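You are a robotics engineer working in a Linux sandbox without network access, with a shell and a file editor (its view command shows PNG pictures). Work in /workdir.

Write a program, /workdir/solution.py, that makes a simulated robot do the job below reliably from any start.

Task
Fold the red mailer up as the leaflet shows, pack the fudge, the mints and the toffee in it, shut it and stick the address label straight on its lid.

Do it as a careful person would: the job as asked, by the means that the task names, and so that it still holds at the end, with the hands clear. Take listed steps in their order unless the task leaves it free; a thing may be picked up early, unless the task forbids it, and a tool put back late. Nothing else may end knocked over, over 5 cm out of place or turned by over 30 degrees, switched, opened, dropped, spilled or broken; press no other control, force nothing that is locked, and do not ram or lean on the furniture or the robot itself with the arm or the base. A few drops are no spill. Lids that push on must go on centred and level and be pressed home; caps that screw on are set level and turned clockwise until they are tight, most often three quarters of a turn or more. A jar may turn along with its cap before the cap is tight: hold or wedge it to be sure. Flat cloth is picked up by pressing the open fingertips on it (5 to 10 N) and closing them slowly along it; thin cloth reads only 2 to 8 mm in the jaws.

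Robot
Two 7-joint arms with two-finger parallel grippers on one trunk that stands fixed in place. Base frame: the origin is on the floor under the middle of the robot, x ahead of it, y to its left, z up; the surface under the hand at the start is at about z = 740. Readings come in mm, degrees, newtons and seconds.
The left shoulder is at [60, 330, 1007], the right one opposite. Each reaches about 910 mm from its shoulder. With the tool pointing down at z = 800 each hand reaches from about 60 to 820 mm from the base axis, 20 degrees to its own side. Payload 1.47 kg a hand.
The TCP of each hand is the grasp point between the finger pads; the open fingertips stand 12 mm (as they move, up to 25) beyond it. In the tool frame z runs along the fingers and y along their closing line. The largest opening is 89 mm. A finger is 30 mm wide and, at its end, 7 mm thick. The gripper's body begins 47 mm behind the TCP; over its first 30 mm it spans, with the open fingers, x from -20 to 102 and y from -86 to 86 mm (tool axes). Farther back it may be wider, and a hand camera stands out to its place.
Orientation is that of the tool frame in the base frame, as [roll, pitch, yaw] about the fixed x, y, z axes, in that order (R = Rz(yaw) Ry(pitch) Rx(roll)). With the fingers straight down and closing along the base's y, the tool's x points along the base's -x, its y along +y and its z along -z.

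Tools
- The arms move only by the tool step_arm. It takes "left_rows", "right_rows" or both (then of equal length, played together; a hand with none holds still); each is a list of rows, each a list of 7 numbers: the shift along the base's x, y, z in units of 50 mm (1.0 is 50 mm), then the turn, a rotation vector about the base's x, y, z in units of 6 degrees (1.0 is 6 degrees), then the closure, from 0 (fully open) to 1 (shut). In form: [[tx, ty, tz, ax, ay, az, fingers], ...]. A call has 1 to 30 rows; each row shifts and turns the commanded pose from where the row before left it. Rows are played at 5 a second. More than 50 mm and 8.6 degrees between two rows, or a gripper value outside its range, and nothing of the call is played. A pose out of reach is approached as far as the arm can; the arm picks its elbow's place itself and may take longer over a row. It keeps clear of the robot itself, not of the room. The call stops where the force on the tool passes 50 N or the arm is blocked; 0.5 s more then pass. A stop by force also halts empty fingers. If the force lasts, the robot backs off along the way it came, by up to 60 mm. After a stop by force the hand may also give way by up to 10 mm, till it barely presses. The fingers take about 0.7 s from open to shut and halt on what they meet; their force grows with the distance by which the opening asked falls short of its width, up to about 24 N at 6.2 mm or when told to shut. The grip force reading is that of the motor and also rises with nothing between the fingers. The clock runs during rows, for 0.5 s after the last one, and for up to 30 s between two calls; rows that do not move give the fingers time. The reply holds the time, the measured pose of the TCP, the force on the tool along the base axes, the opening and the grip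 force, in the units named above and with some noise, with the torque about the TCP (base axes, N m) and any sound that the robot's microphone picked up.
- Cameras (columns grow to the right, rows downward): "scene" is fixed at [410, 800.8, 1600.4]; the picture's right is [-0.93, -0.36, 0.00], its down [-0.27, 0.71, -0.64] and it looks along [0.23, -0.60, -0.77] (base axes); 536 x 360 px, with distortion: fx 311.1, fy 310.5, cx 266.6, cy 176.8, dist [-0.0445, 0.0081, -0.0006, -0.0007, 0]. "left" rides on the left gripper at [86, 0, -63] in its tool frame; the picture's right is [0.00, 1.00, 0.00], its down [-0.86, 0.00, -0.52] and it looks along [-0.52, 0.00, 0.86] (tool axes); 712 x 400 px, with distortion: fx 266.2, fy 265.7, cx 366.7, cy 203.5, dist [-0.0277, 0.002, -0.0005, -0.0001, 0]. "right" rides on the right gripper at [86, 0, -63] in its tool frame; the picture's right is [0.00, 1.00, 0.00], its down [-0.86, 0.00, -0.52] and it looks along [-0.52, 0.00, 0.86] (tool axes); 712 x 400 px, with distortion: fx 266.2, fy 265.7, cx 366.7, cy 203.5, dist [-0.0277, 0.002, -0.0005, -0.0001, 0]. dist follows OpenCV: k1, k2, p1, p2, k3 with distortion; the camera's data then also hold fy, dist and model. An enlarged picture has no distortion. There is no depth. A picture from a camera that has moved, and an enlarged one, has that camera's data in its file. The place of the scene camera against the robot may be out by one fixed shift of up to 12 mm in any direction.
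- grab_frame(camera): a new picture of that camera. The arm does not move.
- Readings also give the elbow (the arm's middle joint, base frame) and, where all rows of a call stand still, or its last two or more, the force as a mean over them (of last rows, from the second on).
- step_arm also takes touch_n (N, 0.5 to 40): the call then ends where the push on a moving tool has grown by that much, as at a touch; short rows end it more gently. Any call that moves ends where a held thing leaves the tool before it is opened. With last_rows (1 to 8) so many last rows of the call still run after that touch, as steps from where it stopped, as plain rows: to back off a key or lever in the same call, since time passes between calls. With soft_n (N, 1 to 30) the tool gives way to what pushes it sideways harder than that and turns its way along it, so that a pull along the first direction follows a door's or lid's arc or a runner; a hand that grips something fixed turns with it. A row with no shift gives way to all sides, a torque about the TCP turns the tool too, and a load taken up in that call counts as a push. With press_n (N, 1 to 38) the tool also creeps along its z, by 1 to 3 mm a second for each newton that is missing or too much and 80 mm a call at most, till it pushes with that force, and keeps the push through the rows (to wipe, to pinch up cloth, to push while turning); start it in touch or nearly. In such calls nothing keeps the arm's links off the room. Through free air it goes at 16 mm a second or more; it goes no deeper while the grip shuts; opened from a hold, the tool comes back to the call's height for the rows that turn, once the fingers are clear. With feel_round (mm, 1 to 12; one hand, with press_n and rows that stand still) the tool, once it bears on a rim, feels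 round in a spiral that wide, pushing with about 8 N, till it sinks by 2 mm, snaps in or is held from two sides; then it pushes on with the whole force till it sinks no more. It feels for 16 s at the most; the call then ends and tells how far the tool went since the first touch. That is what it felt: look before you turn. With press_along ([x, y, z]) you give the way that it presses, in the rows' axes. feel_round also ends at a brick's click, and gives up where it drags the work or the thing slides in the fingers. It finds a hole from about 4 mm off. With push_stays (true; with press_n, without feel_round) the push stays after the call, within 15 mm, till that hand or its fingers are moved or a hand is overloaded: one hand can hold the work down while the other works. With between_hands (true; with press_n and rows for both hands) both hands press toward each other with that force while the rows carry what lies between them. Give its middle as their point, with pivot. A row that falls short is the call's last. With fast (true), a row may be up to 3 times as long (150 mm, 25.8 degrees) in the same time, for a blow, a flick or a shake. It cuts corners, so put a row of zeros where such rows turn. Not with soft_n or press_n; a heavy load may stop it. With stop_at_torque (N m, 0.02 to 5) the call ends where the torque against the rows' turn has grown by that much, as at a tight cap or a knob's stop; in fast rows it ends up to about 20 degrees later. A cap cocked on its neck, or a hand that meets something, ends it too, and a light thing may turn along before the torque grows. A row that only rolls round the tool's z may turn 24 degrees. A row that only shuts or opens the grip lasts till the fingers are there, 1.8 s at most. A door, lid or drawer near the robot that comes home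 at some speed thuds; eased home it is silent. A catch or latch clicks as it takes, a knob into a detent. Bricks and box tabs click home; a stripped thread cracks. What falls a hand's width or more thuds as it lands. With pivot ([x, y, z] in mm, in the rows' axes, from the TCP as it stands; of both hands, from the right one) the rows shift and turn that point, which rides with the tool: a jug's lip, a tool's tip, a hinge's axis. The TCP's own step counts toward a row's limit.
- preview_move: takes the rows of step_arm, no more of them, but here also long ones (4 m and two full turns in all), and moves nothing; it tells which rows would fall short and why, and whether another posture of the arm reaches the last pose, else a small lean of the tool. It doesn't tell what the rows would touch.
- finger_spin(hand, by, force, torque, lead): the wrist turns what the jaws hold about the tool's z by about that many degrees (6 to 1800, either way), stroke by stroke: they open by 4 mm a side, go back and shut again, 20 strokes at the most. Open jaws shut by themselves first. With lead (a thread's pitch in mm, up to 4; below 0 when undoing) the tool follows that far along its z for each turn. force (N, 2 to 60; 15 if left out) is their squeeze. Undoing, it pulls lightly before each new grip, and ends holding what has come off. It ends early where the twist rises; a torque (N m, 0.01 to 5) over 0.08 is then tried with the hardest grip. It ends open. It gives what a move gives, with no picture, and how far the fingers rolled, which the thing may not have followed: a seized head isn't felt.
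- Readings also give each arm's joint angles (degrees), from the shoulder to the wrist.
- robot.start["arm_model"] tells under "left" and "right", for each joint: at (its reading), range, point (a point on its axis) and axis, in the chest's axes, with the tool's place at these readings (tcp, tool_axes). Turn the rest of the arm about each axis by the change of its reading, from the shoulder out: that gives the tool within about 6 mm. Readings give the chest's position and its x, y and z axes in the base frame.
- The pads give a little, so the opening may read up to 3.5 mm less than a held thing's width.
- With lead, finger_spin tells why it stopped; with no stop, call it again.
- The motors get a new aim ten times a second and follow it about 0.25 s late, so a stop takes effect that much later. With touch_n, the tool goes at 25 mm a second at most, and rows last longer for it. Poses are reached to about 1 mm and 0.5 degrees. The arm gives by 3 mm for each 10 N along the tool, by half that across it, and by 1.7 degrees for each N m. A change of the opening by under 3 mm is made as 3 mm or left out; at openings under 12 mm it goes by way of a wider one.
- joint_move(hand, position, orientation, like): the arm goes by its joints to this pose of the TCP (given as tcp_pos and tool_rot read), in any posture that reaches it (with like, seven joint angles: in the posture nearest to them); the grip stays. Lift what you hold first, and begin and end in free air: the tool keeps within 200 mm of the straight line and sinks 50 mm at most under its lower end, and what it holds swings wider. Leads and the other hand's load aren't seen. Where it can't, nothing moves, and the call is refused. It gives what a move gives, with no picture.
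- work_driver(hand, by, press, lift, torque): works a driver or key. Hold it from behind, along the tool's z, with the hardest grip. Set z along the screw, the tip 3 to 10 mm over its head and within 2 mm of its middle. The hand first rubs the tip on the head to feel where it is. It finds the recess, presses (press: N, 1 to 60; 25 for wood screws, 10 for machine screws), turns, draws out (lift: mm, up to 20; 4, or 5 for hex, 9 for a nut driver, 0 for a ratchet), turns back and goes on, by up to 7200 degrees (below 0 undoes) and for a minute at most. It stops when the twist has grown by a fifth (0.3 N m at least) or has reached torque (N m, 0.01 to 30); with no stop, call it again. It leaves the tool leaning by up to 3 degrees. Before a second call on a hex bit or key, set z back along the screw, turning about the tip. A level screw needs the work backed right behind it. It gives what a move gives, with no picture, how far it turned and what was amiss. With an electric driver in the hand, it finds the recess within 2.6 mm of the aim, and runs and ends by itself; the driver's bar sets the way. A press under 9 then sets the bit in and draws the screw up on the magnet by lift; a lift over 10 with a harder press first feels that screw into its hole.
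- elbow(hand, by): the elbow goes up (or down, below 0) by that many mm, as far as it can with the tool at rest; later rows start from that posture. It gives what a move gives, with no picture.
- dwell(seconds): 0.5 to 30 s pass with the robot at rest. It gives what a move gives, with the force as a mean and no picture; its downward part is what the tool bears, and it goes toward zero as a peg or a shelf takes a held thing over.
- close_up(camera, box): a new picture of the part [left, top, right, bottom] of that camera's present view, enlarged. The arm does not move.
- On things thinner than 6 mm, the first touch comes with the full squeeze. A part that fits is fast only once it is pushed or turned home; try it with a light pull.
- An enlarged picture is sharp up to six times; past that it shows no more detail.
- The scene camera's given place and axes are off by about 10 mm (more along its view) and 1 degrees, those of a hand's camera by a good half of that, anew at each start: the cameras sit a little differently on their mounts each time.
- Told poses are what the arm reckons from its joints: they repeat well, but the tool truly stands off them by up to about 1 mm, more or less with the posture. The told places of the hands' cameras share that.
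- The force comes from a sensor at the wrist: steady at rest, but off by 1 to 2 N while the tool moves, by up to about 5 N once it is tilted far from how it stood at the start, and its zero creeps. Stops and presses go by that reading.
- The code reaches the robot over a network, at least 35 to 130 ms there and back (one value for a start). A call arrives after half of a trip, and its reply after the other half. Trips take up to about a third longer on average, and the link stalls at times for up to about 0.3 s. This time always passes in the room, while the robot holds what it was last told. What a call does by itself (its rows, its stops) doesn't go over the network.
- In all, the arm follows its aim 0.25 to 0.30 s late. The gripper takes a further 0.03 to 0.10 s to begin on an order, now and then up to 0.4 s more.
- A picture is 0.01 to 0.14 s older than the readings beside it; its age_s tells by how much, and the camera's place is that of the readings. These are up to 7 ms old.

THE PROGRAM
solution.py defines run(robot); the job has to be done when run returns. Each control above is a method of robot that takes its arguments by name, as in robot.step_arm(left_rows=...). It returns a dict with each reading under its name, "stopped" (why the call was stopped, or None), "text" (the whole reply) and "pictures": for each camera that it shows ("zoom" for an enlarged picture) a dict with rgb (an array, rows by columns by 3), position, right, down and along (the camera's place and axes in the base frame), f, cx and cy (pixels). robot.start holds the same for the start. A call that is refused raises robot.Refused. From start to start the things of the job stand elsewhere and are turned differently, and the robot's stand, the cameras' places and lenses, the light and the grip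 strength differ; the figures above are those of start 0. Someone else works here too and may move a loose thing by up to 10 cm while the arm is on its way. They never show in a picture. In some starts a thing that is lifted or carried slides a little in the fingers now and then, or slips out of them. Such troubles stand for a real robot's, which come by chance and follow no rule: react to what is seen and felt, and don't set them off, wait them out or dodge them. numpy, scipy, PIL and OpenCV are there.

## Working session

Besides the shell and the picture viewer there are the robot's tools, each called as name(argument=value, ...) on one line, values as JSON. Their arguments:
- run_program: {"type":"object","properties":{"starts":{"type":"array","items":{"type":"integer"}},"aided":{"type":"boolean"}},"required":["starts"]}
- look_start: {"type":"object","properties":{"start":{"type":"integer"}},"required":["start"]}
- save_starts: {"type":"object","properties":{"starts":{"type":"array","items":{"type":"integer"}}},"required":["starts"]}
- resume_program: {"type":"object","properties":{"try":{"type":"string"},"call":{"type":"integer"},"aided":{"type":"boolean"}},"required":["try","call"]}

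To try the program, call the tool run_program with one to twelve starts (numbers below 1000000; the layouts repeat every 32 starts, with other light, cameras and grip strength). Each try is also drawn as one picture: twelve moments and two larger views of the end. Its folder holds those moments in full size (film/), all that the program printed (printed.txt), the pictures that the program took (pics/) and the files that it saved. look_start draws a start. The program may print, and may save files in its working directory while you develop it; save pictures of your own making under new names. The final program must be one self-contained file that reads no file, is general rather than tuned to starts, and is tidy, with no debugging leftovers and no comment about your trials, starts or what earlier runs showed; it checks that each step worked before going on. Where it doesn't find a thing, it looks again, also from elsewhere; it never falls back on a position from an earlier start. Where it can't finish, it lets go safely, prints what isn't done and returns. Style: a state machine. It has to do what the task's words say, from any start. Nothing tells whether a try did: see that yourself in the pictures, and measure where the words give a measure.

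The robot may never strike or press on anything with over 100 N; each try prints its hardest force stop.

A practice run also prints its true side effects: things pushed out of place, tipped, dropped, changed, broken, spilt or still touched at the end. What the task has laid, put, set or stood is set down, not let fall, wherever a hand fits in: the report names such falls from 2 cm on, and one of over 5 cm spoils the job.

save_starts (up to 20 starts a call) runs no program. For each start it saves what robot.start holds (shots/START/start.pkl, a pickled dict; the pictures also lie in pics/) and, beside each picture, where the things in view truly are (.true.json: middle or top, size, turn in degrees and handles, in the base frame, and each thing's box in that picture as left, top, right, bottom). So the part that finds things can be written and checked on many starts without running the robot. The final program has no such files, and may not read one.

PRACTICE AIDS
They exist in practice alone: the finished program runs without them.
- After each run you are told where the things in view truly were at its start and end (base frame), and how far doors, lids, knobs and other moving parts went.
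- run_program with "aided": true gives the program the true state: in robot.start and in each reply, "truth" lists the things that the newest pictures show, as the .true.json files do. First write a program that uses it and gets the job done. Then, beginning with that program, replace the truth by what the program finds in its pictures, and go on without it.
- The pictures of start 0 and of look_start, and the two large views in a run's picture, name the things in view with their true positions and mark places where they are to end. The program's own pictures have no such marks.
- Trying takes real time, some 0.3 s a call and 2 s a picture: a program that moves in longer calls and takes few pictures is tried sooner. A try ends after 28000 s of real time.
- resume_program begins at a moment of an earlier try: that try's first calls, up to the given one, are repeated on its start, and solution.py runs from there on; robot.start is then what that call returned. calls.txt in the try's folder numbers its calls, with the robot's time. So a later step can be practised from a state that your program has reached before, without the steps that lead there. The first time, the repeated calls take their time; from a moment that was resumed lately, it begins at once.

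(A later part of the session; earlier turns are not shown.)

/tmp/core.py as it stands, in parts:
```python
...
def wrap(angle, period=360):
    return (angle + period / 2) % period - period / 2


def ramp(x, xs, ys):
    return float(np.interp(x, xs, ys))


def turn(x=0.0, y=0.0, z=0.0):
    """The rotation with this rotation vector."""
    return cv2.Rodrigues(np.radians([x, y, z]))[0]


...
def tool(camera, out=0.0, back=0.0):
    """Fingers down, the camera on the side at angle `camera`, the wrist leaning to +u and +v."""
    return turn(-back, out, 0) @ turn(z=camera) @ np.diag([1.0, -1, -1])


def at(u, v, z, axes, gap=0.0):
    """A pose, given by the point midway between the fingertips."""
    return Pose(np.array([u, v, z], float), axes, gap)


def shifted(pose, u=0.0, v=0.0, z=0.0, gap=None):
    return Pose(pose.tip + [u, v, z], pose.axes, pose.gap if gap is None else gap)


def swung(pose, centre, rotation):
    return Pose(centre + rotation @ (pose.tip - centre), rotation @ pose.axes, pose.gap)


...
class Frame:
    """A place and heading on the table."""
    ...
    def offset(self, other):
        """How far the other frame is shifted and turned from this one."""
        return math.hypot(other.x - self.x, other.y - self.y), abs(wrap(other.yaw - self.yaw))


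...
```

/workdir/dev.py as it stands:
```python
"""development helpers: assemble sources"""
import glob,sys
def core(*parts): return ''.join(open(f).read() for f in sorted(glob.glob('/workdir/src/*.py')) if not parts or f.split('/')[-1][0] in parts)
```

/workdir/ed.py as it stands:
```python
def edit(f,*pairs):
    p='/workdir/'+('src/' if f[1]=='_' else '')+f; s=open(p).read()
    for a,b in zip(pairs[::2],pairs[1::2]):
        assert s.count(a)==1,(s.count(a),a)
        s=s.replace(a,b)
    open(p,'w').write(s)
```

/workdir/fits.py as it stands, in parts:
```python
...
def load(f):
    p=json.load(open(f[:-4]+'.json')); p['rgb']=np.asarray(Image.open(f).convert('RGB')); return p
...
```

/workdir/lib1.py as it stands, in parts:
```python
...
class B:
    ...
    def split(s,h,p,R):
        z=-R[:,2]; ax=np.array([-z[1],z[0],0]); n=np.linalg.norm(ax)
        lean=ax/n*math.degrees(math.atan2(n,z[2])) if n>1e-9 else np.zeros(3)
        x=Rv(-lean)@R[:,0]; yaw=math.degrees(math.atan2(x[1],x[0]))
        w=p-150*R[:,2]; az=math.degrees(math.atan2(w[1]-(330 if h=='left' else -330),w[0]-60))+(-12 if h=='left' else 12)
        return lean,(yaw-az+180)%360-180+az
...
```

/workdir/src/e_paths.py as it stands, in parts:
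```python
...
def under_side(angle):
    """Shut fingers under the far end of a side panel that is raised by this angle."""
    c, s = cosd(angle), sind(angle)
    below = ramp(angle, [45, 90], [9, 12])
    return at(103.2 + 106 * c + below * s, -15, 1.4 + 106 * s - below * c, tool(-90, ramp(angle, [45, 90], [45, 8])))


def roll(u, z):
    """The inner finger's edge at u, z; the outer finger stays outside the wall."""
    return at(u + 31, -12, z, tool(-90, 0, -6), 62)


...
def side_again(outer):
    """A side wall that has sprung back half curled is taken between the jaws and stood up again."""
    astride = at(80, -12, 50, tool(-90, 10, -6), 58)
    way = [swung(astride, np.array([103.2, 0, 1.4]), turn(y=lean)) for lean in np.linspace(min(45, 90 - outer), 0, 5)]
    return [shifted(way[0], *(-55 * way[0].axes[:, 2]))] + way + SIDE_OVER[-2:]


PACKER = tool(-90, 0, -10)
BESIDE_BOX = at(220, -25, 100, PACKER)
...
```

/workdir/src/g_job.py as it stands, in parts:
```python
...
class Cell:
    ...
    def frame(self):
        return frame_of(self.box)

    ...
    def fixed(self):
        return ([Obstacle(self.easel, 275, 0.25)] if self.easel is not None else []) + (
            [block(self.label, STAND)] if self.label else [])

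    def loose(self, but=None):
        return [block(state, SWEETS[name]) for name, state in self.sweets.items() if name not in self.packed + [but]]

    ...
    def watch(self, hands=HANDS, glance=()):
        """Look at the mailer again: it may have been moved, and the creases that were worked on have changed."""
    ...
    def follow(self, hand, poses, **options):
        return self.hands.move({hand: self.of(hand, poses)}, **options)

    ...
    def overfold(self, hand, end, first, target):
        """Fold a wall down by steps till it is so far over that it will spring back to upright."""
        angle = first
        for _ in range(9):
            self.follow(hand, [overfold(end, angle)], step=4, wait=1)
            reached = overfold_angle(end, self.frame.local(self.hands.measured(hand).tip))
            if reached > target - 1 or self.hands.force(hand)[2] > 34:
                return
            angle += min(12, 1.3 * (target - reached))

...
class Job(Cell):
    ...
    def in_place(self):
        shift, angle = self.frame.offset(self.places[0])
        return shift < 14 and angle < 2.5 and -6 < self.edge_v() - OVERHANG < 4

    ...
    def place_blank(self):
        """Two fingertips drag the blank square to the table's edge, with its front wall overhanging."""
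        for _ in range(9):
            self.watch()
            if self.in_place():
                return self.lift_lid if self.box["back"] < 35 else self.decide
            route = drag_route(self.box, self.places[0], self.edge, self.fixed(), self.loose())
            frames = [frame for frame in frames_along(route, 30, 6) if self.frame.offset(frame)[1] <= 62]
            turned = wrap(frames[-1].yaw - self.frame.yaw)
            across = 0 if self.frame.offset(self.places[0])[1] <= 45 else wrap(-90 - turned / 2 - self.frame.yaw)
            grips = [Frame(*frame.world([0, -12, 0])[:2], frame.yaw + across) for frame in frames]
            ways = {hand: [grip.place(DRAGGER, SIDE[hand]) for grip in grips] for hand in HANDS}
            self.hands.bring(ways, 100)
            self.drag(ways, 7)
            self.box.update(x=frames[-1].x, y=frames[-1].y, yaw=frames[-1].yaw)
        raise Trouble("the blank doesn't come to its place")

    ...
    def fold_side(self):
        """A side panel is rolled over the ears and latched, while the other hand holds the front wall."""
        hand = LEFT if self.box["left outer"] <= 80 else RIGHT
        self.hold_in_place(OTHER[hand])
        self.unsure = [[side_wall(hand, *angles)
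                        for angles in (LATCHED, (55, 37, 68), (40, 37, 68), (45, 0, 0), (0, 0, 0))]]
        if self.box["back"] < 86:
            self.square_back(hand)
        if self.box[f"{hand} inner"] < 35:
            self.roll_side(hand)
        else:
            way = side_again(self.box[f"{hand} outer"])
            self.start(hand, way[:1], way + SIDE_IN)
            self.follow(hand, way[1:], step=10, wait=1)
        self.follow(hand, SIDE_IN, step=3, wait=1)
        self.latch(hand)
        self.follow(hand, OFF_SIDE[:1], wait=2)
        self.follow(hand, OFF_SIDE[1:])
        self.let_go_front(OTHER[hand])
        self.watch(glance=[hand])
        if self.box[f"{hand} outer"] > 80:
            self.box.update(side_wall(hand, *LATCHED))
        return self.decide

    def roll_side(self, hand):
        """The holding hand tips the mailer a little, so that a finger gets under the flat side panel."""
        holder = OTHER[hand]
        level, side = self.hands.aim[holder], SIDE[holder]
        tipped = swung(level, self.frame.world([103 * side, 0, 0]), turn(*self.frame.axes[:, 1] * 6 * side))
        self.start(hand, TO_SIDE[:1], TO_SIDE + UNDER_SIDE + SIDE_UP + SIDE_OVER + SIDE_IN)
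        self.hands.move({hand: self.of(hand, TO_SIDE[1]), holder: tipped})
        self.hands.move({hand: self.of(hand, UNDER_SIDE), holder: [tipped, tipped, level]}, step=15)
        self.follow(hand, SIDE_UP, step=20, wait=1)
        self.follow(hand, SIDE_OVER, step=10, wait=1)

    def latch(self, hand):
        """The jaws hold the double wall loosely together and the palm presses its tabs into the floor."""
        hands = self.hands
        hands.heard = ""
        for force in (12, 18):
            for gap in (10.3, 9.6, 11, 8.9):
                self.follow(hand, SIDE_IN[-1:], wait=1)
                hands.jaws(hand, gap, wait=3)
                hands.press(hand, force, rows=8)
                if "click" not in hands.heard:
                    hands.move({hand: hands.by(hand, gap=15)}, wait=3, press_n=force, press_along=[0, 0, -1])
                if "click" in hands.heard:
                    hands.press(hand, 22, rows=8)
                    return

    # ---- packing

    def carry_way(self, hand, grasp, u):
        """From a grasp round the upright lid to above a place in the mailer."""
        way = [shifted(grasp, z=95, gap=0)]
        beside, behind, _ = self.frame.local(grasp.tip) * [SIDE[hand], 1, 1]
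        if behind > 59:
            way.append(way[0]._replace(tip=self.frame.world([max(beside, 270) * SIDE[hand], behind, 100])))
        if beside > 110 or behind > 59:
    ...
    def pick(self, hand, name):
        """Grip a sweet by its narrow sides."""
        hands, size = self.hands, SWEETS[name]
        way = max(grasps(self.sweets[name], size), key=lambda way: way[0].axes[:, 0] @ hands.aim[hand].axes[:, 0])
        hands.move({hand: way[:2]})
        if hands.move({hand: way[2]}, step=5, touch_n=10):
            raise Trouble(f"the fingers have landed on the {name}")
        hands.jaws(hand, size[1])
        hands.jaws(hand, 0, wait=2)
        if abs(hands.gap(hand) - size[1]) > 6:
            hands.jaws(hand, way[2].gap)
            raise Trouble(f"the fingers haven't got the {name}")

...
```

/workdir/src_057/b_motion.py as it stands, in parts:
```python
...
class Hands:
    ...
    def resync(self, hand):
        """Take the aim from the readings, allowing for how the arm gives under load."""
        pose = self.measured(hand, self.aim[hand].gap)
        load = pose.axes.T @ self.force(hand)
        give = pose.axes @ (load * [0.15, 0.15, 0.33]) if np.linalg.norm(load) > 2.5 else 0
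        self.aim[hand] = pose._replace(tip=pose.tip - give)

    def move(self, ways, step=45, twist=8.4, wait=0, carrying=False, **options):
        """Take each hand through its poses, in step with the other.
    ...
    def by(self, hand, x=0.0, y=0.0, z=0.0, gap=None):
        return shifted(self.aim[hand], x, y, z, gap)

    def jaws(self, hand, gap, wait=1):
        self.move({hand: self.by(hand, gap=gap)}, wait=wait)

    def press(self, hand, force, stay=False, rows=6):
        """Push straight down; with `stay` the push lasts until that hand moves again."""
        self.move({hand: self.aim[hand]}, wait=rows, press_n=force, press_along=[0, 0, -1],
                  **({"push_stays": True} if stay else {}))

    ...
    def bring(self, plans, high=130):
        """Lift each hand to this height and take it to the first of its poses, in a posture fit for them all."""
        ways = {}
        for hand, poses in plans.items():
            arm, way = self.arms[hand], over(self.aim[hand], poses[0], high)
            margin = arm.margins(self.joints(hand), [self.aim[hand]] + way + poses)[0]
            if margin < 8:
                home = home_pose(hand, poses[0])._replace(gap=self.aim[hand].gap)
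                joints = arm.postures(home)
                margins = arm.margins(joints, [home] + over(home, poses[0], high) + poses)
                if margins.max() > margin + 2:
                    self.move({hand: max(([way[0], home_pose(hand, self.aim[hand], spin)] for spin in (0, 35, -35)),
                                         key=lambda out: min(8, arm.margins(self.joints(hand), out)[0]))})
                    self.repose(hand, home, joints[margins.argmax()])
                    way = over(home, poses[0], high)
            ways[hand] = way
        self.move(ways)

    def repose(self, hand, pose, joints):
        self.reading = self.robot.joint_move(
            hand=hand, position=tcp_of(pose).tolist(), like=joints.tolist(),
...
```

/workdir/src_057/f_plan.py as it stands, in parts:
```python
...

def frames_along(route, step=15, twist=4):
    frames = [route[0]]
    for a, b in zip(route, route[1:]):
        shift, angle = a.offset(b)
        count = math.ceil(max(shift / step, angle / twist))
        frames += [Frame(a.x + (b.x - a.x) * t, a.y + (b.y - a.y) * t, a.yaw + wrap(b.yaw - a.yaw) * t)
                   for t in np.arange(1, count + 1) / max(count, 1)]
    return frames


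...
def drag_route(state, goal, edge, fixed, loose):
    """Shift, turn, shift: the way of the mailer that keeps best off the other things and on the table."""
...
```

resume_program(try="058_start1", call=184, aided=true)

```text
start 1: the program ran to its end; ended at 462 s after 54 calls; force stops 0; side effects: none; picture: runs/060_start1/film.png
truly, at the start (base frame, mm): red mailer middle [462.0, -129.0, 741.0], turned -127.0 degrees; fudge middle [385.0, 335.0, 749.0], turned -103.0 degrees; red mailer inside top [466.0, -132.0, 743.0], turned -127.0 degrees; mints middle [342.0, 212.0, 749.0], turned -90.0 degrees; toffee middle [461.0, -408.0, 749.0], turned 131.0 degrees; address label middle [575.0, -445.0, 810.0], turned -104.0 degrees; red mailer left front ear middle [469.0, 23.0, 741.0], turned to -0.0 degrees (shut 90.0, open 0.0); red mailer right back ear middle [456.0, -282.0, 741.0], turned to 0.0 degrees (shut 90.0, open 0.0); red mailer right lid wing middle [535.0, -326.0, 741.0], turned to 0.0 degrees (shut 90.0, open 0.0); red mailer right outer wall middle [383.0, -235.0, 741.0], turned to -0.0 degrees (shut 90.0, open 0.0); red mailer left wall top middle [561.0, 2.0, 741.0], turned to 0.0 degrees (shut 90.0, open 0.0); red mailer left outer wall middle [542.0, -23.0, 741.0], turned to -0.0 degrees (shut 90.0, open 0.0); red mailer back wall middle [533.0, -182.0, 741.0], turned to -0.0 degrees (shut 90.0, open 0.0); red mailer right wall top middle [363.0, -261.0, 741.0], turned to 0.0 degrees (shut 90.0, open 0.0); red mailer left inner wall middle [580.0, 28.0, 741.0], turned to 0.0 degrees (shut 90.0, open 0.0); red mailer lid middle [602.0, -234.0, 741.0], turned to -0.0 degrees (shut 90.0, open 0.0)
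truly, at the end (base frame, mm): red mailer middle [352.0, 0.0, 741.0], turned -90.0 degrees; fudge middle [428.0, 310.0, 749.0], turned -103.0 degrees; red mailer inside top [356.0, 0.0, 743.0], turned -90.0 degrees; mints middle [343.0, 413.0, 749.0], turned -90.0 degrees; toffee middle [461.0, -408.0, 749.0], turned 131.0 degrees; address label middle [575.0, -445.0, 810.0], turned -104.0 degrees; red mailer left lid wing middle [414.0, 113.0, 858.0], turned to 0.0 degrees (shut 90.0, open 0.0); red mailer right lid wing middle [413.0, -114.0, 858.0], turned to 0.4 degrees (shut 90.0, open 0.0); red mailer tuck flap middle [416.0, 0.0, 940.0], turned to 0.1 degrees (shut 90.0, open 0.0); red mailer left wall top middle [352.0, 100.0, 800.0], turned to 85.0 degrees (shut 90.0, open 0.0); red mailer right inner wall middle [351.0, -197.0, 743.0], turned to -0.0 degrees (shut 90.0, open 0.0); mailer leaflet middle [636.0, 344.0, 873.0], turned -109.0 degrees; red mailer right back ear middle [385.0, -101.0, 770.0], turned to 87.1 degrees (shut 90.0, open 0.0); red mailer left back ear middle [386.0, 100.0, 770.0], turned to 89.5 degrees (shut 90.0, open 0.0); red mailer left outer wall middle [352.0, 104.0, 771.0], turned to 89.5 degrees (shut 90.0, open 0.0); red mailer right wall top middle [351.0, -165.0, 742.0], turned to 0.0 degrees (shut 90.0, open 0.0)
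truly, parts that move: red mailer left front ear turns from 90 (shut) to 0 (open) degrees: -0 at the start, -75.3 to 172 on the way, 89.5 at the end; red mailer right back ear turns from 90 (shut) to 0 (open) degrees: 0 at the start, -40.4 to 168.3 on the way, 87.1 at the end; red mailer right lid wing turns from 90 (shut) to 0 (open) degrees: 0 at the start, 0 to 0.5 on the way, 0.4 at the end; red mailer right outer wall turns from 90 (shut) to 0 (open) degrees: -0 at the start, -0 to 5.8 on the way, 0.7 at the end; red mailer left wall top turns from 90 (shut) to 0 (open) degrees: 0 at the start, -0.5 to 93.1 on the way, 85 at the end; red mailer left outer wall turns from 90 (shut) to 0 (open) degrees: -0 at the start, -0.3 to 90.4 on the way, 89.5 at the end; red mailer back wall turns from 90 (shut) to 0 (open) degrees: -0 at the start, -1.4 to 153 on the way, 88.2 at the end; red mailer right wall top turns from 90 (shut) to 0 (open) degrees: 0 at the start, 0 to 0.1 on the way, 0 at the end
     met[90] (352,-1,-90) err(-0,-1,0) front=85 back=86 Lfe=89/91 Lbe=89/88 Rfe=89/90 Rbe=88/87
187 391s fold_side
rolled 87.8 93.1 36.1 back 85.2 box [-1.  0.] [-86.  21.  30.]F[ 3. -1.  0.] g62.3 
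62 87.3 91.2 33.4 back 85.2 box [-3. -2.] [-85.  -0.  22.]F[ 4.  2. -0.] g62.3 
45 87.9 88.8 53.2 back 85.2 box [-5. -2.] [-89.  -1.  15.]F[ 5.  2. -2.] g45.7 
28 88.9 90.9 71.9 back 85.1 box [-2.  0.] [-95.  -0.  11.]F[ 2.  1. -1.] g28.8 
15 89.2 74.6 96.7 back None box [-2. -1.] [-98.  -1.  11.]F[4. 0. 0.] g18.0 
9.6 89.7 76.0 103.1 back None box [ 0. -1.] [-100.   -0.    9.]F[-1.  1. -0.] g10.4 
0 90.0 77.4 102.9 back None box [-1. -1.] [-100.   -0.    9.]F[-2.  1. -0.] g9.4 
13 89.6 77.8 101.4 back None box [-1.  0.] [-100.   -0.   10.]F[ 0.  0. -0.] g13.3 
leant 89.6 77.8 101.3 back None box [-1.  0.] [-99.  22.  33.]F[ 0.  0. -0.] g13.3 
9.8 89.9 78.0 101.2 back None box [0. 0.] [-100.   22.   33.]F[-2.  1. -0.] g10.1 
pressed 90.2 81.8 97.4 back None box [0. 0.] [-99.  22.  24.]F[-3. -0.  8.] g10.1 click, click
eased 90.4 85.1 94.2 back None box [0. 0.] [-98.  22.  24.]F[-3.  0. 11.] g15.1 click, click
Not done: fold the side walls, pack the sweets, fold the wings, shut the lid, stick on the label
end 238 462.3
```

```bash
cd /workdir && awk '$1>=240 && $1<=250' runs/058_start1/log.txt | cut -c1-170; python3 - <<'EOF'
import dev; exec(dev.core()); np.set_printoptions(suppress=True,precision=1)
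for p in side_again(50): print(p.tip, p.tip+p.axes[:,1]*p.gap/2, p.tip-p.axes[:,1]*p.gap/2)
EOF
```

```text
240 502s step_ fold_side:1484 hold_in_place:1452 grip:1233 |r [ 46. -60.  23.] F[-0.  0. -0.] g36.4
241 504s step_ fold_side:1484 hold_in_place:1452 grip:1235 |r [ 47. -58.  22.] F[ 0. -0.  2.] g2.9
242 506s step_ fold_side:1488 square_back:1477 start:1197 bring:317 |l [-258.   36.  319.] F[ 0.  1. -1.] g88.9
243 511s joint fold_side:1488 square_back:1477 start:1197 bring:319 repose:325 |l [-258.   36.  320.] F[-0.  0. -0.] g88.9
244 514s step_ fold_side:1488 square_back:1477 start:1197 bring:322 |l [-190.  120.  135.] F[-0.  0. -0.] g0.0
245 517s step_ fold_side:1488 square_back:1478 |l [-85.  63. 115.] F[-1.  2.  1.] g0.0
246 519s step_ fold_side:1488 square_back:1479 |l [-189.  120.  135.] F[ 0.  0. -0.] g0.0
247 521s step_ fold_side:1493 start:1197 bring:322 |l [-158.  -16.   89.] F[ 0.  0. -0.] g58.3
248 526s step_ fold_side:1494 |l [-84.  22.  31.] F[-1. -3.  4.] g62.3
249 528s step_ fold_side:1495 |l [-99.  21.  35.] F[ 1. -1. -3.] g56.5
250 530s step_ fold_side:1496 latch:1522 |l [-99.  21.  35.] F[ 1. -1. -3.] g56.5
[158.6 -17.7  88.7] [139.9 -18.  110.9] [177.2 -17.5  66.5]
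[116.7 -12.   53.5] [ 98.  -12.3  75.8] [135.3 -11.7  31.3]
[107.4 -12.   55.1] [ 85.2 -12.3  73.7] [129.6 -11.7  36.5]
[ 98. -12.  55.] [ 72.9 -12.3  69.5] [123.1 -11.7  40.5]
[ 88.8 -12.   53.3] [ 61.5 -12.3  63.2] [116.  -11.7  43.4]
[ 80. -12.  50.] [ 51.4 -12.3  55. ] [108.6 -11.7  45. ]
[ 85. -12.  45.] [ 54. -12.  45.] [116. -12.  45.]
[86. 22. 30.] [55. 22. 30.] [117.  22.  30.]
```

```bash
cd /workdir && awk '$1>=29 && $1<=48' runs/058_start24/log.txt | cut -c1-250;  awk '$1>=87 && $1<=104' runs/058_start24/log.txt | cut -c1-170
```

```text
29 46s step_ place_blank:1376 watch:1134 look:1122 bring:322 |l [-191.   -3.  207.] F[0. 0. 0.] g89.0 |r [190.  -4. 206.] F[-0. -0.  0.] g89.0
30 46s grab_ place_blank:1376 watch:1134 look:1123 view:1119 left
31 46s grab_ place_blank:1376 watch:1134 look:1123 view:1119 right
32 49s step_ place_blank:1385 bring:322 |l [-90. -15.   6.] F[ 0. -0. -0.] g0.0 |r [ 90. -16.   5.] F[0. 1. 0.] g0.0
33 50s step_ place_blank:1386 drag:1207 |l [-90. -15.   6.] F[ 0.  0. -0.] g0.0 q[ 25 28 -1 115 14 34 104] |r [ 91. -16.   5.] F[ 0.  0. -0.] g0.0 q[ 34 29 -10 114 22 37 96]
34 52s step_ place_blank:1386 drag:1209 |l [-90. -14.   5.] F[-1. -2.  6.] g0.0 |r [ 91. -16.   5.] F[ 1. -3.  7.] g0.0
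35 54s step_ place_blank:1386 drag:1214 |l [-90. -22.   5.] F[-2.  1.  8.] g0.0 |r [ 91. -23.   5.] F[-0.  2.  6.] g0.0
36 55s step_ place_blank:1386 drag:1217 |l [-89. -24.   5.] F[-1.  2.  6.] g0.0 |r [ 91. -28.   5.] F[-0.  3.  6.] g0.0
37 56s step_ place_blank:1386 drag:1218 |l [-89. -28.  59.] F[-0. -0. -1.] g0.0 |r [ 91. -32.  60.] F[ 0. -0. -0.] g0.0
38 58s step_ place_blank:1376 watch:1134 look:1122 bring:322 |l [-190.   -3.  208.] F[ 0. -0. -0.] g89.0 |r [190.  -4. 207.] F[-0.  0. -0.] g89.0
39 58s grab_ place_blank:1376 watch:1134 look:1123 view:1119 left
40 58s grab_ place_blank:1376 watch:1134 look:1123 view:1119 right
41 60s step_ place_blank:1385 bring:322 |l [-90. -15.   7.] F[ 0.  0. -0.] g0.0 |r [ 91. -16.   7.] F[-0. -0. -1.] g0.0
42 62s step_ place_blank:1386 drag:1207 |l [-91. -15.   7.] F[ 0. -0. -0.] g0.0 q[ 25 28 -1 116 14 34 104] |r [ 90. -16.   5.] F[ 0. -0.  0.] g0.0 q[ 34 28 -10 115 21 36 98]
43 64s step_ place_blank:1386 drag:1209 |l [-90. -14.   5.] F[-1. -2.  6.] g0.0 |r [ 90. -15.   5.] F[ 1. -3.  7.] g0.0
44 65s step_ place_blank:1386 drag:1214 |l [-90. -15.   5.] F[1. 2. 4.] g0.0 |r [ 91. -17.   5.] F[-1.  2.  5.] g0.0
45 66s step_ place_blank:1386 drag:1217 |l [-90. -19.   5.] F[-0.  3.  6.] g0.0 |r [ 90. -21.   5.] F[-0.  3.  6.] g0.0
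46 67s step_ place_blank:1386 drag:1218 |l [-90. -24.  60.] F[-0.  0. -0.] g0.0 |r [ 90. -26.  60.] F[0. 0. 0.] g0.0
47 69s step_ place_blank:1376 watch:1134 look:1122 bring:322 |l [-190.   -4.  207.] F[ 0.  0. -0.] g89.0 |r [190.  -4. 207.] F[-0.  0. -1.] g89.0
48 69s grab_ place_blank:1376 watch:1134 look:1123 view:1119 left
87 166s step_ check:1322 watch:1134 look:1122 bring:322 |l [-190.   -3.  207.] F[ 0.  0. -0.] g89.0 |r [192.  -6. 202.] F[-0.  0. -0.] g89.0
88 166s grab_ check:1322 watch:1134 look:1123 view:1119 left
89 166s grab_ check:1322 watch:1134 look:1123 view:1119 right
90 171s step_ crease_back:1421 start:1197 bring:322 |l [-189.   -3.   68.] F[0. 0. 0.] g0.0
91 172s step_ crease_back:1421 start:1199 |l [-189.   -3.    8.] F[0. 0. 0.] g0.0
92 174s step_ crease_back:1422 press:298 |l [-189.   -2.    4.] F[-2. -7. 18.] g0.0
93 178s step_ crease_back:1423 start:1197 bring:322 |r [176. 197.  97.] F[-0. -0. -1.] g0.0
94 184s step_ crease_back:1424 |r [ 71. -23. 131.] F[-0.  1. -0.] g0.0
95 187s step_ crease_back:1425 |r [42. 41. 40.] F[1. 1. 2.] g0.0
96 189s step_ crease_back:1426 overfold:1224 |r [42. 36. 37.] F[1. 5. 5.] g0.0
97 190s step_ crease_back:1426 overfold:1224 |r [42. 32. 34.] F[ 2.  8. 10.] g0.0
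98 192s step_ crease_back:1426 overfold:1224 |r [42. 30. 31.] F[ 4.  6. 20.] g0.0
99 193s step_ crease_back:1426 overfold:1224 |r [41. 30. 27.] F[ 5.  3. 29.] g0.0
100 194s step_ crease_back:1426 overfold:1224 |r [40. 30. 23.] F[ 5.  3. 34.] g0.0
101 196s step_ crease_back:1426 overfold:1224 |r [40. 29. 18.] F[ 5.  1. 32.] g0.0
102 201s step_ crease_back:1427 |r [202. 102. 143.] F[-0.  0. -0.] g0.0
103 204s step_ check:1322 watch:1134 look:1122 bring:322 |l [-190.   -7.  204.] F[ 0.  0. -0.] g89.0 |r [193.  -2. 203.] F[-0.  0. -0.] g89.0
104 204s grab_ check:1322 watch:1134 look:1123 view:1119 left
```

```bash
cd /workdir && grep -h 'watch:1134 look:1122 bring:322' runs/058*/log.txt | python3 -c "
import sys,re,numpy as np
E=[]
for l in sys.stdin:
    for h,t in re.findall(r'\|(.) \[([^\]]*)\]',l): E.append(float(t.split()[2])-210)
print(np.unique(np.array(E),return_counts=True))"; grep 'drag:1219\|drag:1220\|drag:1218' runs/058_start7/log.txt | head -3 | cut -c1-200; python3 - <<'EOF'
import pickle
for n,k,state,choices,out,T in pickle.load(open('/workdir/runs/058_start7/fits.pkl','rb'))[:10]:
    t=T.get('red mailer'); print(n,[round(state[c],1) for c in ('x','y','yaw')],[round(out[0][c],1) for c in ('x','y','yaw')], t and (t['centre'],t['yaw']))
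s=pickle.load(open('/workdir/runs/058_start7/snaps.pkl','rb')); j=pickle.loads(s[max(s)])['job']; print(j['places'],j['edge'])
EOF
```

```text
(array([-8., -7., -6., -5., -4., -3., -2., -1.,  0.,  1.,  2.,  4.,  6.,
       80.]), array([  2,   1,   2,   4,   5,  13,  31,  81, 168,  26,   1,   2,   1,
         2]))
19 35s step_ clear_table:1369 slide_aside:1262 drag:1218 |l [105. 453.  77.] F[-0.  0. -0.] g0.0
31 59s step_ place_blank:1386 drag:1218 |l [-79. 203.  62.] F[ 0.  0. -1.] g0.0 |r [-226.  104.   63.] F[-0. -0.  0.] g0.0
48 90s step_ place_blank:1386 drag:1218 |l [-10. 128.  63.] F[-0.  0. -0.] g0.0 |r [-105.  -23.   63.] F[-0. -0.  0.] g0.0
24 [np.float64(632.1), np.float64(-141.5), np.float64(25.7)] [np.float64(633.1), np.float64(-141.3), np.float64(25.6)] ([635.0, -141.0, 741.0], 26.0)
34 [438.6, -58.0, -32.2] [np.float64(508.4), np.float64(-111.7), np.float64(0.2)] ([510.0, -111.0, 742.0], 0.0)
37 [np.float64(508.4), np.float64(-111.7), np.float64(0.2)] [np.float64(508.8), np.float64(-111.1), np.float64(0.2)] ([510.0, -111.0, 742.0], 0.0)
51 [462.5, -52.5, -61.8] [np.float64(494.0), np.float64(-79.5), np.float64(-23.1)] ([495.0, -79.0, 742.0], -23.0)
61 [452.0, -43.1, -84.4] [np.float64(474.0), np.float64(-58.5), np.float64(-55.3)] ([475.0, -58.0, 742.0], -55.0)
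74 [400.0, 0.0, -90.0] [np.float64(424.8), np.float64(-14.6), np.float64(-76.4)] ([426.0, -14.0, 742.0], -76.0)
83 [400.0, 0.0, -90.0] [np.float64(412.4), np.float64(-3.8), np.float64(-84.1)] ([413.0, -4.0, 742.0], -84.0)
92 [400.0, 0.0, -90.0] [np.float64(406.5), np.float64(-0.5), np.float64(-86.8)] ([407.0, 0.0, 742.0], -86.0)
101 [400.0, 0.0, -90.0] [np.float64(407.1), np.float64(-0.9), np.float64(-87.4)] ([408.0, -1.0, 742.0], -87.0)
112 [400.0, 0.0, -90.0] [np.float64(404.0), np.float64(-1.0), np.float64(-89.3)] ([405.0, -1.0, 742.0], -89.0)
[(400.0, 0.0, -90.0), (400.0, 0.0, -90.0)] [3.3e+02 2.0e-03]
```

```bash
cd /workdir && awk '$1>=25 && $1<=101' runs/058_start7/log.txt | grep -v 'grab\|watch\|bring' | sed 's/step_ place_blank:1386 //' | cut -c1-130 | head -50
```

```text
26 44s drag:1207 |l [-6. 79.  6.] F[-0.  1.  0.] g0.0 q[ 35 47  1 84  4 42 152] |r [   4. -102.    5.] F[-0. -0.  1.] g0.0 q[ 38 5
27 46s drag:1209 |l [-6. 79.  5.] F[-1.  3.  7.] g0.0 |r [   5. -102.    4.] F[-2.  1.  6.] g0.0
28 53s drag:1214 |l [-107.  214.    5.] F[-4.  0.  9.] g0.0 |r [-158.   43.    5.] F[ 3. -2.  6.] g0.0
29 57s drag:1214 |l [-74. 207.   5.] F[-2.  2.  6.] g0.0 |r [-223.   99.    5.] F[ 2. -3.  8.] g0.0
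30 58s drag:1217 |l [-75. 205.   5.] F[2. 4. 7.] g0.0 |r [-223.  101.    5.] F[ 1. -5.  8.] g0.0
31 59s drag:1218 |l [-79. 203.  62.] F[ 0.  0. -1.] g0.0 |r [-226.  104.   63.] F[-0. -0.  0.] g0.0
43 77s drag:1207 |l [-46.  65.   6.] F[ 0.  0. -0.] g0.0 q[ 52 28 -10 118 14 28 152] |r [ 46. -89.   6.] F[-0. -0.  1.] g0.0 q[ 38
44 79s drag:1209 |l [-46.  65.   6.] F[-1.  3.  6.] g0.0 |r [ 46. -89.   5.] F[-3. -1.  7.] g0.0
45 85s drag:1214 |l [-24. 130.   6.] F[-4.  1.  7.] g0.0 |r [-71. -43.   5.] F[ 3. -2.  8.] g0.0
46 88s drag:1214 |l [-10. 132.   5.] F[-2.  1.  6.] g0.0 |r [-104.  -25.    6.] F[ 3. -2.  6.] g0.0
47 89s drag:1217 |l [ -9. 130.   5.] F[-3.  4.  8.] g0.0 |r [-104.  -24.    5.] F[-0. -3.  8.] g0.0
48 90s drag:1218 |l [-10. 128.  63.] F[-0.  0. -0.] g0.0 |r [-105.  -23.   63.] F[-0. -0.  0.] g0.0
53 96s drag:1207 |l [-73.  39.   6.] F[-0.  0.  0.] g0.0 q[ 33 23  8 127 -2 23 162] |r [ 72. -66.   5.] F[-0. -0.  0.] g0.0 q[ 146
54 98s drag:1209 |l [-73.  39.   6.] F[-3.  1.  6.] g0.0 |r [ 73. -66.   5.] F[-2. -2.  6.] g0.0
55 105s drag:1214 |l [-64.  96.   5.] F[-4. -1.  7.] g0.0 |r [-48. -84.   6.] F[ 3. -0.  7.] g0.0
56 107s drag:1214 |l [-52. 101.   5.] F[-4.  0.  7.] g0.0 |r [-76. -79.   5.] F[ 3. -1.  5.] g0.0
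57 108s drag:1217 |l [-52. 101.   5.] F[-3.  1.  7.] g0.0 |r [-76. -79.   5.] F[ 0. -5. 10.] g0.0
58 109s drag:1218 |l [-52.  99.  63.] F[ 0.  0. -0.] g0.0 |r [-76. -77.  62.] F[ 0. -1.  0.] g0.0
67 124s drag:1207 |l [-90. -11.   6.] F[-1.  0.  1.] g0.0 q[ 51 18 -8 135 12 20 156] |r [ 90. -13.   5.] F[ 0. -0.  0.] g0.0 q[ 44
68 126s drag:1209 |l [-90. -11.   5.] F[-3. -0.  6.] g0.0 |r [ 90. -12.   5.] F[-1. -3.  7.] g0.0
69 130s drag:1214 |l [-169.   13.    6.] F[ 2. -1.  7.] g0.0 |r [-21. -88.   5.] F[3. 1. 8.] g0.0
70 131s drag:1217 |l [-173.   15.    6.] F[ 3. -1.  6.] g0.0 |r [-26. -91.   5.] F[1. 1. 6.] g0.0
71 132s drag:1218 |l [-176.   14.   62.] F[-0.  0. -0.] g0.0 |r [-26. -92.  63.] F[ 0. -0.  0.] g0.0
76 138s drag:1207 |l [-92. -14.   6.] F[-1.  0.  0.] g0.0 q[ 30 10  7 145 11 20 130] |r [ 90. -13.   6.] F[0. 0. 0.] g0.0 q[ 65 18
77 140s drag:1209 |l [-92. -14.   5.] F[-2. -2.  7.] g0.0 |r [ 90. -13.   5.] F[ 1. -3.  7.] g0.0
78 142s drag:1214 |l [-110.  -11.    5.] F[ 2. -1.  6.] g0.0 |r [ 65. -51.   5.] F[2. 3. 6.] g0.0
79 143s drag:1217 |l [-110.  -11.    5.] F[ 1. -0.  7.] g0.0 |r [ 64. -55.   5.] F[1. 3. 7.] g0.0
80 144s drag:1218 |l [-112.  -12.   62.] F[-0. -0. -0.] g0.0 |r [ 64. -58.  62.] F[ 0. -0. -0.] g0.0
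85 150s drag:1207 |l [-91. -13.   6.] F[-1.  0. -0.] g0.0 q[ 22  9 12 146 12 20 119] |r [ 91. -14.   5.] F[ 1. -0.  2.] g0.0 q[ 76
86 152s drag:1209 |l [-91. -12.   5.] F[-2. -1.  7.] g0.0 |r [ 91. -14.   5.] F[ 1. -2.  7.] g0.0
87 154s drag:1214 |l [-95. -14.   6.] F[2. 0. 6.] g0.0 |r [ 84. -30.   5.] F[2. 3. 6.] g0.0
88 155s drag:1217 |l [-96. -15.   5.] F[3. 1. 6.] g0.0 |r [ 82. -36.   5.] F[1. 4. 8.] g0.0
89 156s drag:1218 |l [-99. -17.  62.] F[-0.  0. -1.] g0.0 |r [ 84. -39.  62.] F[ 0. -0.  0.] g0.0
94 161s drag:1207 |l [-92. -15.   6.] F[-0. -0.  0.] g0.0 q[ 20  9 14 147 12 20 116] |r [ 91. -16.   6.] F[ 1.  0. -0.] g0.0 q[ 85
95 163s drag:1209 |l [-92. -14.   5.] F[-1. -2.  6.] g0.0 |r [ 91. -15.   5.] F[ 2. -2.  7.] g0.0
96 165s drag:1214 |l [-91. -13.   5.] F[ 0. -1.  6.] g0.0 |r [ 89. -21.   5.] F[2. 3. 6.] g0.0
97 166s drag:1217 |l [-91. -13.   5.] F[-1.  1.  6.] g0.0 |r [ 87. -25.   6.] F[2. 3. 6.] g0.0
98 167s drag:1218 |l [-93. -16.  62.] F[-0.  0. -0.] g0.0 |r [ 87. -29.  62.] F[ 1.  0. -0.] g0.0
```

```bash
cd /workdir && awk '$1>=262 && $1<=297' runs/058_start3/log.txt | grep -v 'grab\|watch' | sed 's/step_ //' | cut -c1-130; python3 - <<'EOF'
import pickle
s=pickle.load(open('/workdir/runs/058_start3/snaps.pkl','rb'))
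for n in sorted(s)[-4:]: print(n,{k:round(float(v)) for k,v in pickle.loads(s[n])['job']['sweets']['mints'].items()})
for n,k,state,choices,out,T in pickle.load(open('/workdir/runs/058_start3/fits.pkl','rb'))[-6:]:
    t=T.get('mints'); print(n, t and (t['centre'],t['yaw']))
EOF
ls runs/058_start3/pics | grep png | tail -16 | tr '\n' ' '
```

```text
262 581s pack:1601 pick:1557 |l [-378.    3.   20.] F[-1. -1.  2.] g69.6 q[102 -78 -92 121 -84 91 -22]
263 582s recover:1326 retreat:1276 |l [-367.    6.   88.] F[-0. -0.  0.] g69.3
267 590s pack:1594 start:1197 bring:317 |l [-219. -118.  319.] F[-1. -1. -0.] g88.4
268 596s joint pack:1594 start:1197 bring:319 repose:325 |l [-219. -116.  320.] F[-0. -0. -0.] g88.4
269 599s pack:1594 start:1197 bring:322 |l [ 0.  3. 90.] F[-1.  0. -0.] g0.0
270 600s pack:1594 start:1199 |l [ 0.  2. 15.] F[-0.  0. -0.] g0.0
271 602s pack:1595 |l [0. 3. 8.] F[-0. -0. -0.] g62.0
272 604s pack:1596 |l [  1.   3. 100.] F[-0. -0. -1.] g50.2
278 620s pack:1598 hover:1158 bring:322 |l [-377.    0.  121.] F[-0.  0. -0.] g71.3
280 621s pack:1598 hover:1158 bring:322 |l [-383.   54.  120.] F[-0. -0. -0.] g71.3
282 623s pack:1601 pick:1556 |l [-383.   56.   30.] F[-0. -0.  0.] g71.3
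283 624s pack:1601 pick:1557 |l [-384.   56.    6.] F[-0. -0.  0.] g71.3
284 625s pack:1601 pick:1559 jaws:294 |l [-384.   56.    5.] F[-0. -0. -0.] g48.5
285 626s pack:1601 pick:1560 jaws:294 |l [-384.   56.    7.] F[-1. -0. -0.] g47.9
286 632s pack:1602 carry:1568 |l [  2.   1. 101.] F[-1. -0. -0.] g47.9
287 633s pack:1602 carry:1573 |l [ 1.  2. 73.] F[-0. -0. -1.] g47.9
288 637s pack:1602 carry:1574 |l [ 1.  2. 11.] F[-0. -0.  0.] g47.9 q[147 -82 -93 117 -94 82 -96]
289 638s pack:1602 carry:1581 jaws:294 |l [ 1.  2. 10.] F[-0. -0. -0.] g54.1
290 640s pack:1602 carry:1582 |l [ -0. -11. 120.] F[-0. -0. -1.] g70.3
297 652s finish:1332 bring:322 |l [-239. -106.  321.] F[-0. -0. -0.] g88.8 |r [320. -93. 320.] F[ 0. -0.  0.] g88.8
216 {'x': 511, 'y': 413, 'yaw': 116}
247 {'x': 511, 'y': 413, 'yaw': 116}
266 {'x': 510, 'y': 416, 'yaw': 115}
296 {'x': 513, 'y': 37, 'yaw': 0}
216 ([511.0, 415.0, 749.0], 114.0)
247 ([511.0, 415.0, 749.0], 114.0)
258 ([511.0, 415.0, 749.0], 114.0)
266 ([565.0, 420.0, 749.0], 110.0)
277 ([565.0, 420.0, 749.0], 110.0)
296 ([503.0, 37.0, 752.0], -1.0)
274_right.png 285_right.png 289_left.png 290_right.png 301_left.png 302_right.png 305_left.png 310_left.png 311_right.png 322_left.png 323_right.png 325_left.png 327_left.png 337_left.png 342_left.png 343_right.png 
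```

```bash
cd /workdir && python3 - <<'EOF'
from ed import edit
s=open('src/e_paths.py').read()
a=s.index('def roll(u, z):'); b=s.index('PACKER = tool')
s=s[:a]+'''def roll(inner, z, outer=None, lean=6):
    """Open fingers astride a side wall, with their faces at these u."""
    outer = outer or inner + 62
    return at((inner + outer) / 2, lean - 18, z, tool(-90, 0, -lean), outer - inner)


def side_again(outer):
    """A side wall that has sprung back half curled is taken between the jaws and stood up again."""
    astride = at(84, -12, 50, tool(-90, 10, -6), 52)
    way = [swung(astride, np.array([103.2, 0, 1.4]), turn(y=lean)) for lean in np.linspace(min(45, 90 - outer), 0, 5)]
    return [shifted(way[0], *(-55 * way[0].axes[:, 2]))] + way


TO_SIDE = [shifted(under_side(10), 50, 0, 50), shifted(under_side(10), 35, 0, -1)]
UNDER_SIDE = [shifted(under_side(10), z=-1), under_side(15), under_side(25)]
SIDE_UP = [under_side(angle) for angle in (35, 45, 55, 65, 75, 85, 90)] + [roll(112, 106)]
SIDE_OVER = [roll(u, z) for u, z in ((100, 105), (85, 101), (72, 92), (62, 80), (57, 66), (56, 50))]
SIDE_IN = [roll(inner, z, outer, 10) for inner, z, outer in (
    (61, 38, 116), (67, 29, 113), (74, 22, 111), (83, 15, 109), (92, 10, 107.5), (99.8, 10, 99.8))]
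PALM_ON_SIDE = at(99.8, 22, 33, tool(-90, 0, -40), 13)
OFF_SIDE = [shifted(PALM_ON_SIDE, gap=26), shifted(PALM_ON_SIDE, 0, -42, 47, 26),
            at(110, -40, 130, tool(-90, 0, -10), 26)]

'''+s[b:]
open('src/e_paths.py','w').write(s)
s=open('src/g_job.py').read()
a=s.index('    def latch(self, hand):'); b=s.index('    # ---- packing')
s=s[:a]+'''    def latch(self, hand):
        """The jaws squeeze the tabs over their slots, then hold the wall loosely while the palm presses it home."""
        hands = self.hands
        hands.heard = ""
        for gap, force in ((9.8, 12), (10.3, 12), (9.2, 12), (9.8, 18), (10.6, 18), (8.6, 18)):
            self.follow(hand, SIDE_IN[-2:], step=8, wait=3)
            hands.jaws(hand, PALM_ON_SIDE.gap)
            self.follow(hand, [PALM_ON_SIDE], step=6, wait=1)
            hands.jaws(hand, gap, wait=3)
            hands.press(hand, force, rows=8)
            hands.move({hand: hands.by(hand, gap=15)}, wait=3, press_n=force, press_along=[0, 0, -1])
            if "click" in hands.heard:
                hands.press(hand, 22)
                return

'''+s[b:]
open('src/g_job.py','w').write(s)
edit('g_job.py',
'''        self.follow(hand, SIDE_IN, step=3, wait=1)
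''','''        self.follow(hand, SIDE_IN[:-1], step=3)
''',
'way + SIDE_IN)','way + SIDE_IN + OFF_SIDE)',
'SIDE_OVER + SIDE_IN)','SIDE_OVER + SIDE_IN + OFF_SIDE)',
'step=5, touch_n=10):','step=5, touch_n=7):',
'''        for _ in range(9):
            self.watch()
            if self.in_place():
                return self.lift_lid if self.box["back"] < 35 else self.decide
            route = drag_route(self.box, self.places[0], self.edge, self.fixed(), self.loose())
''','''        goal, beyond = self.places[0], 0.0
        for _ in range(14):
            self.watch()
            if self.in_place():
                return self.lift_lid if self.box["back"] < 35 else self.decide
            aim = part_way(self.frame, goal, 1 + beyond * (self.frame.offset(goal)[0] < 15))
            beyond = min(1.0, beyond + 0.5) if self.frame.offset(goal)[0] < 15 else 0.0
            route = drag_route(self.box, aim, self.edge, self.fixed(), self.loose())
''',
'self.frame.offset(self.places[0])[1] <= 45 else','self.frame.offset(goal)[1] <= 45 else',
'''"""Two fingertips drag the blank square to the table's edge, with its front wall overhanging."""''',
'''"""Two fingertips drag the blank square to the table's edge, with its front wall overhanging.

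        They slip a little, so they aim beyond the goal when a short drag has not sufficed.
        """''')
edit('g_job.py','''            aim = part_way(self.frame, goal, 1 + beyond * (self.frame.offset(goal)[0] < 15))
            beyond = min(1.0, beyond + 0.5) if self.frame.offset(goal)[0] < 15 else 0.0
            route = drag_route(self.box, aim, self.edge''','''            shift, angle = self.frame.offset(goal)
            short = short + 1 if shift < 15 and angle < 8 else 0
            aim = part_way(self.frame, goal, ramp(short, [1, 3], [1, 2]))
            route = drag_route(self.box, aim, self.edge''',
'goal, beyond = self.places[0], 0.0','goal, short = self.places[0], 0',
'self.frame.offset(goal)[1] <= 45 else','angle <= 45 else')
edit('f_plan.py','''def frames_along(route, step=15, twist=4):''','''def part_way(a, b, share):
    return Frame(a.x + (b.x - a.x) * share, a.y + (b.y - a.y) * share, a.yaw + wrap(b.yaw - a.yaw) * share)


def frames_along(route, step=15, twist=4):''',
'''        frames += [Frame(a.x + (b.x - a.x) * t, a.y + (b.y - a.y) * t, a.yaw + wrap(b.yaw - a.yaw) * t)
                   for t in np.arange(1, count + 1) / max(count, 1)]
''','''        frames += [part_way(a, b, k / count) for k in range(1, count + 1)]
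''')
edit('b_motion.py','''            ways[hand] = way
        self.move(ways)
''','''            ways[hand] = way
        self.move(ways, wait=1)
        for hand in ways:
            self.resync(hand)
''')
EOF
(for s in "0 1 3 8" "11 16 22 24"; do python3 dry.py $s & done; wait) | grep -v 'The mailer'; python3 build.py resume=058_start8:316
```

```text
0 calls 260 clock 710 reposes 27 B 450 0 {} 10s
11 calls 282 clock 724 reposes 24 B 450 40 {'pack:rroom': 2} 14s
1 calls 269 clock 730 reposes 28 B 352 0 {'fold_ears:lroom': -1} 14s
16 calls 279 clock 750 reposes 29 B 440 20 {'place_blank:rreach': -2} 13s
3 calls 258 clock 702 reposes 24 B 501 30 {'pack:rroom': 3} 9s
22 calls 280 clock 754 reposes 30 B 410 0 {'pack:rroom': -2} 12s
8 calls 255 clock 683 reposes 23 B 500 0 {} 9s
24 calls 262 clock 701 reposes 22 B 550 0 {} 10s
/workdir/runs/058_start8 resume call 316
```

resume_program(try="058_start8", call=316, aided=true)

```text
start 8: the program ran to its end; ended at 808 s after 57 calls; force stops 0; side effects: none; picture: runs/061_start8/film.png
truly, at the start (base frame, mm): red mailer middle [574.0, -49.0, 741.0], turned -90.0 degrees; fudge middle [543.0, 264.0, 749.0], turned -101.0 degrees; red mailer inside top [578.0, -49.0, 743.0], turned -90.0 degrees; mints middle [727.0, 363.0, 749.0], turned -54.0 degrees; toffee middle [529.0, -382.0, 749.0], turned -35.0 degrees; address label middle [757.0, -364.0, 810.0], turned -117.0 degrees; red mailer left front ear middle [486.0, 76.0, 741.0], turned to -0.0 degrees (shut 90.0, open 0.0); red mailer left inner wall middle [572.0, 147.0, 741.0], turned to 0.0 degrees (shut 90.0, open 0.0); red mailer left wall top middle [573.0, 115.0, 741.0], turned to 0.0 degrees (shut 90.0, open 0.0);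 red mailer left outer wall middle [573.0, 83.0, 741.0], turned to -0.0 degrees (shut 90.0, open 0.0); red mailer front wall middle [486.0, -50.0, 741.0], turned to 0.0 degrees (shut 90.0, open 0.0); red mailer right front ear middle [488.0, -176.0, 741.0], turned to -0.0 degrees (shut 90.0, open 0.0); red mailer left back ear middle [659.0, 77.0, 741.0], turned to 0.0 degrees (shut 90.0, open 0.0); red mailer right wall top middle [575.0, -214.0, 741.0], turned to 0.0 degrees (shut 90.0, open 0.0); red mailer right inner wall middle [575.0, -246.0, 741.0], turned to 0.0 degrees (shut 90.0, open 0.0); red mailer right outer wall middle [574.0, -182.0, 741.0], turned to -0.0 degrees (shut 90.0, open 0.0)
truly, at the end (base frame, mm): address label middle [485.0, -24.0, 799.0], turned -89.0 degrees; red mailer right wall top middle [487.0, -105.0, 800.0], turned to 87.4 degrees (shut 90.0, open 0.0); red mailer left wall top middle [480.0, 96.0, 800.0], turned to 85.9 degrees (shut 90.0, open 0.0); red mailer right outer wall middle [487.0, -108.0, 771.0], turned to 89.5 degrees (shut 90.0, open 0.0); red mailer right lid wing middle [487.0, -96.0, 776.0], turned to 90.1 degrees (shut 90.0, open 0.0); red mailer right inner wall middle [487.0, -101.0, 771.0], turned to 91.9 degrees (shut 90.0, open 0.0); red mailer left outer wall middle [480.0, 99.0, 771.0], turned to 89.5 degrees (shut 90.0, open 0.0); red mailer left lid wing middle [480.0, 88.0, 776.0], turned to 90.1 degrees (shut 90.0, open 0.0); red mailer left inner wall middle [480.0, 92.0, 771.0], turned to 93.4 degrees (shut 90.0, open 0.0); red mailer lid middle [484.0, -4.0, 797.0], turned to 91.5 degrees (shut 90.0, open 0.0); red mailer front wall middle [424.0, -6.0, 770.0], turned to 89.3 degrees (shut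 90.0, open 0.0); red mailer tuck flap middle [427.0, -6.0, 769.0], turned to 88.0 degrees (shut 90.0, open 0.0); red mailer back wall middle [542.0, -2.0, 771.0], turned to 90.8 degrees (shut 90.0, open 0.0)
truly, parts that move: red mailer left front ear turns from 90 (shut) to 0 (open) degrees: -0 at the start, -0 to 89.5 on the way, 89.5 at the end; red mailer left inner wall turns from 90 (shut) to 0 (open) degrees: 0 at the start, 0 to 93.4 on the way, 93.4 at the end; red mailer left wall top turns from 90 (shut) to 0 (open) degrees: 0 at the start, 0 to 85.9 on the way, 85.9 at the end; red mailer left outer wall turns from 90 (shut) to 0 (open) degrees: -0 at the start, -0 to 89.5 on the way, 89.5 at the end; red mailer front wall turns from 90 (shut) to 0 (open) degrees: 0 at the start, 0 to 90.2 on the way, 89.3 at the end; red mailer right front ear turns from 90 (shut) to 0 (open) degrees: -0 at the start, -0 to 89.5 on the way, 89.5 at the end; red mailer left back ear turns from 90 (shut) to 0 (open) degrees: 0 at the start, 0 to 0 on the way, 0 at the end; red mailer right wall top turns from 90 (shut) to 0 (open) degrees: 0 at the start, 0 to 87.4 on the way, 87.4 at the end
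     met[84] (497,-3,-88) err(-0,1,0) front=89 back=89 Lfe=90 Lbe=89 Lwing=75/90 Louter=89/90 Ltop=86/86 Linner=94/93 Rfe=88/90 Rbe=86 Rwing=79/90 Router=88/90 Rtop=86/87 Rinner=94/92
319 692s shut_lid
     met[84] (487,-4,-88) err(-0,0,0) lid=88/91 flap=75/88
339 743s stick_label
     met[98] (486,-3,-88)
369 802s check_label
     met[97] (483,-4,-88)
The mailer is packed, shut and labelled.
end 373 808.3
```

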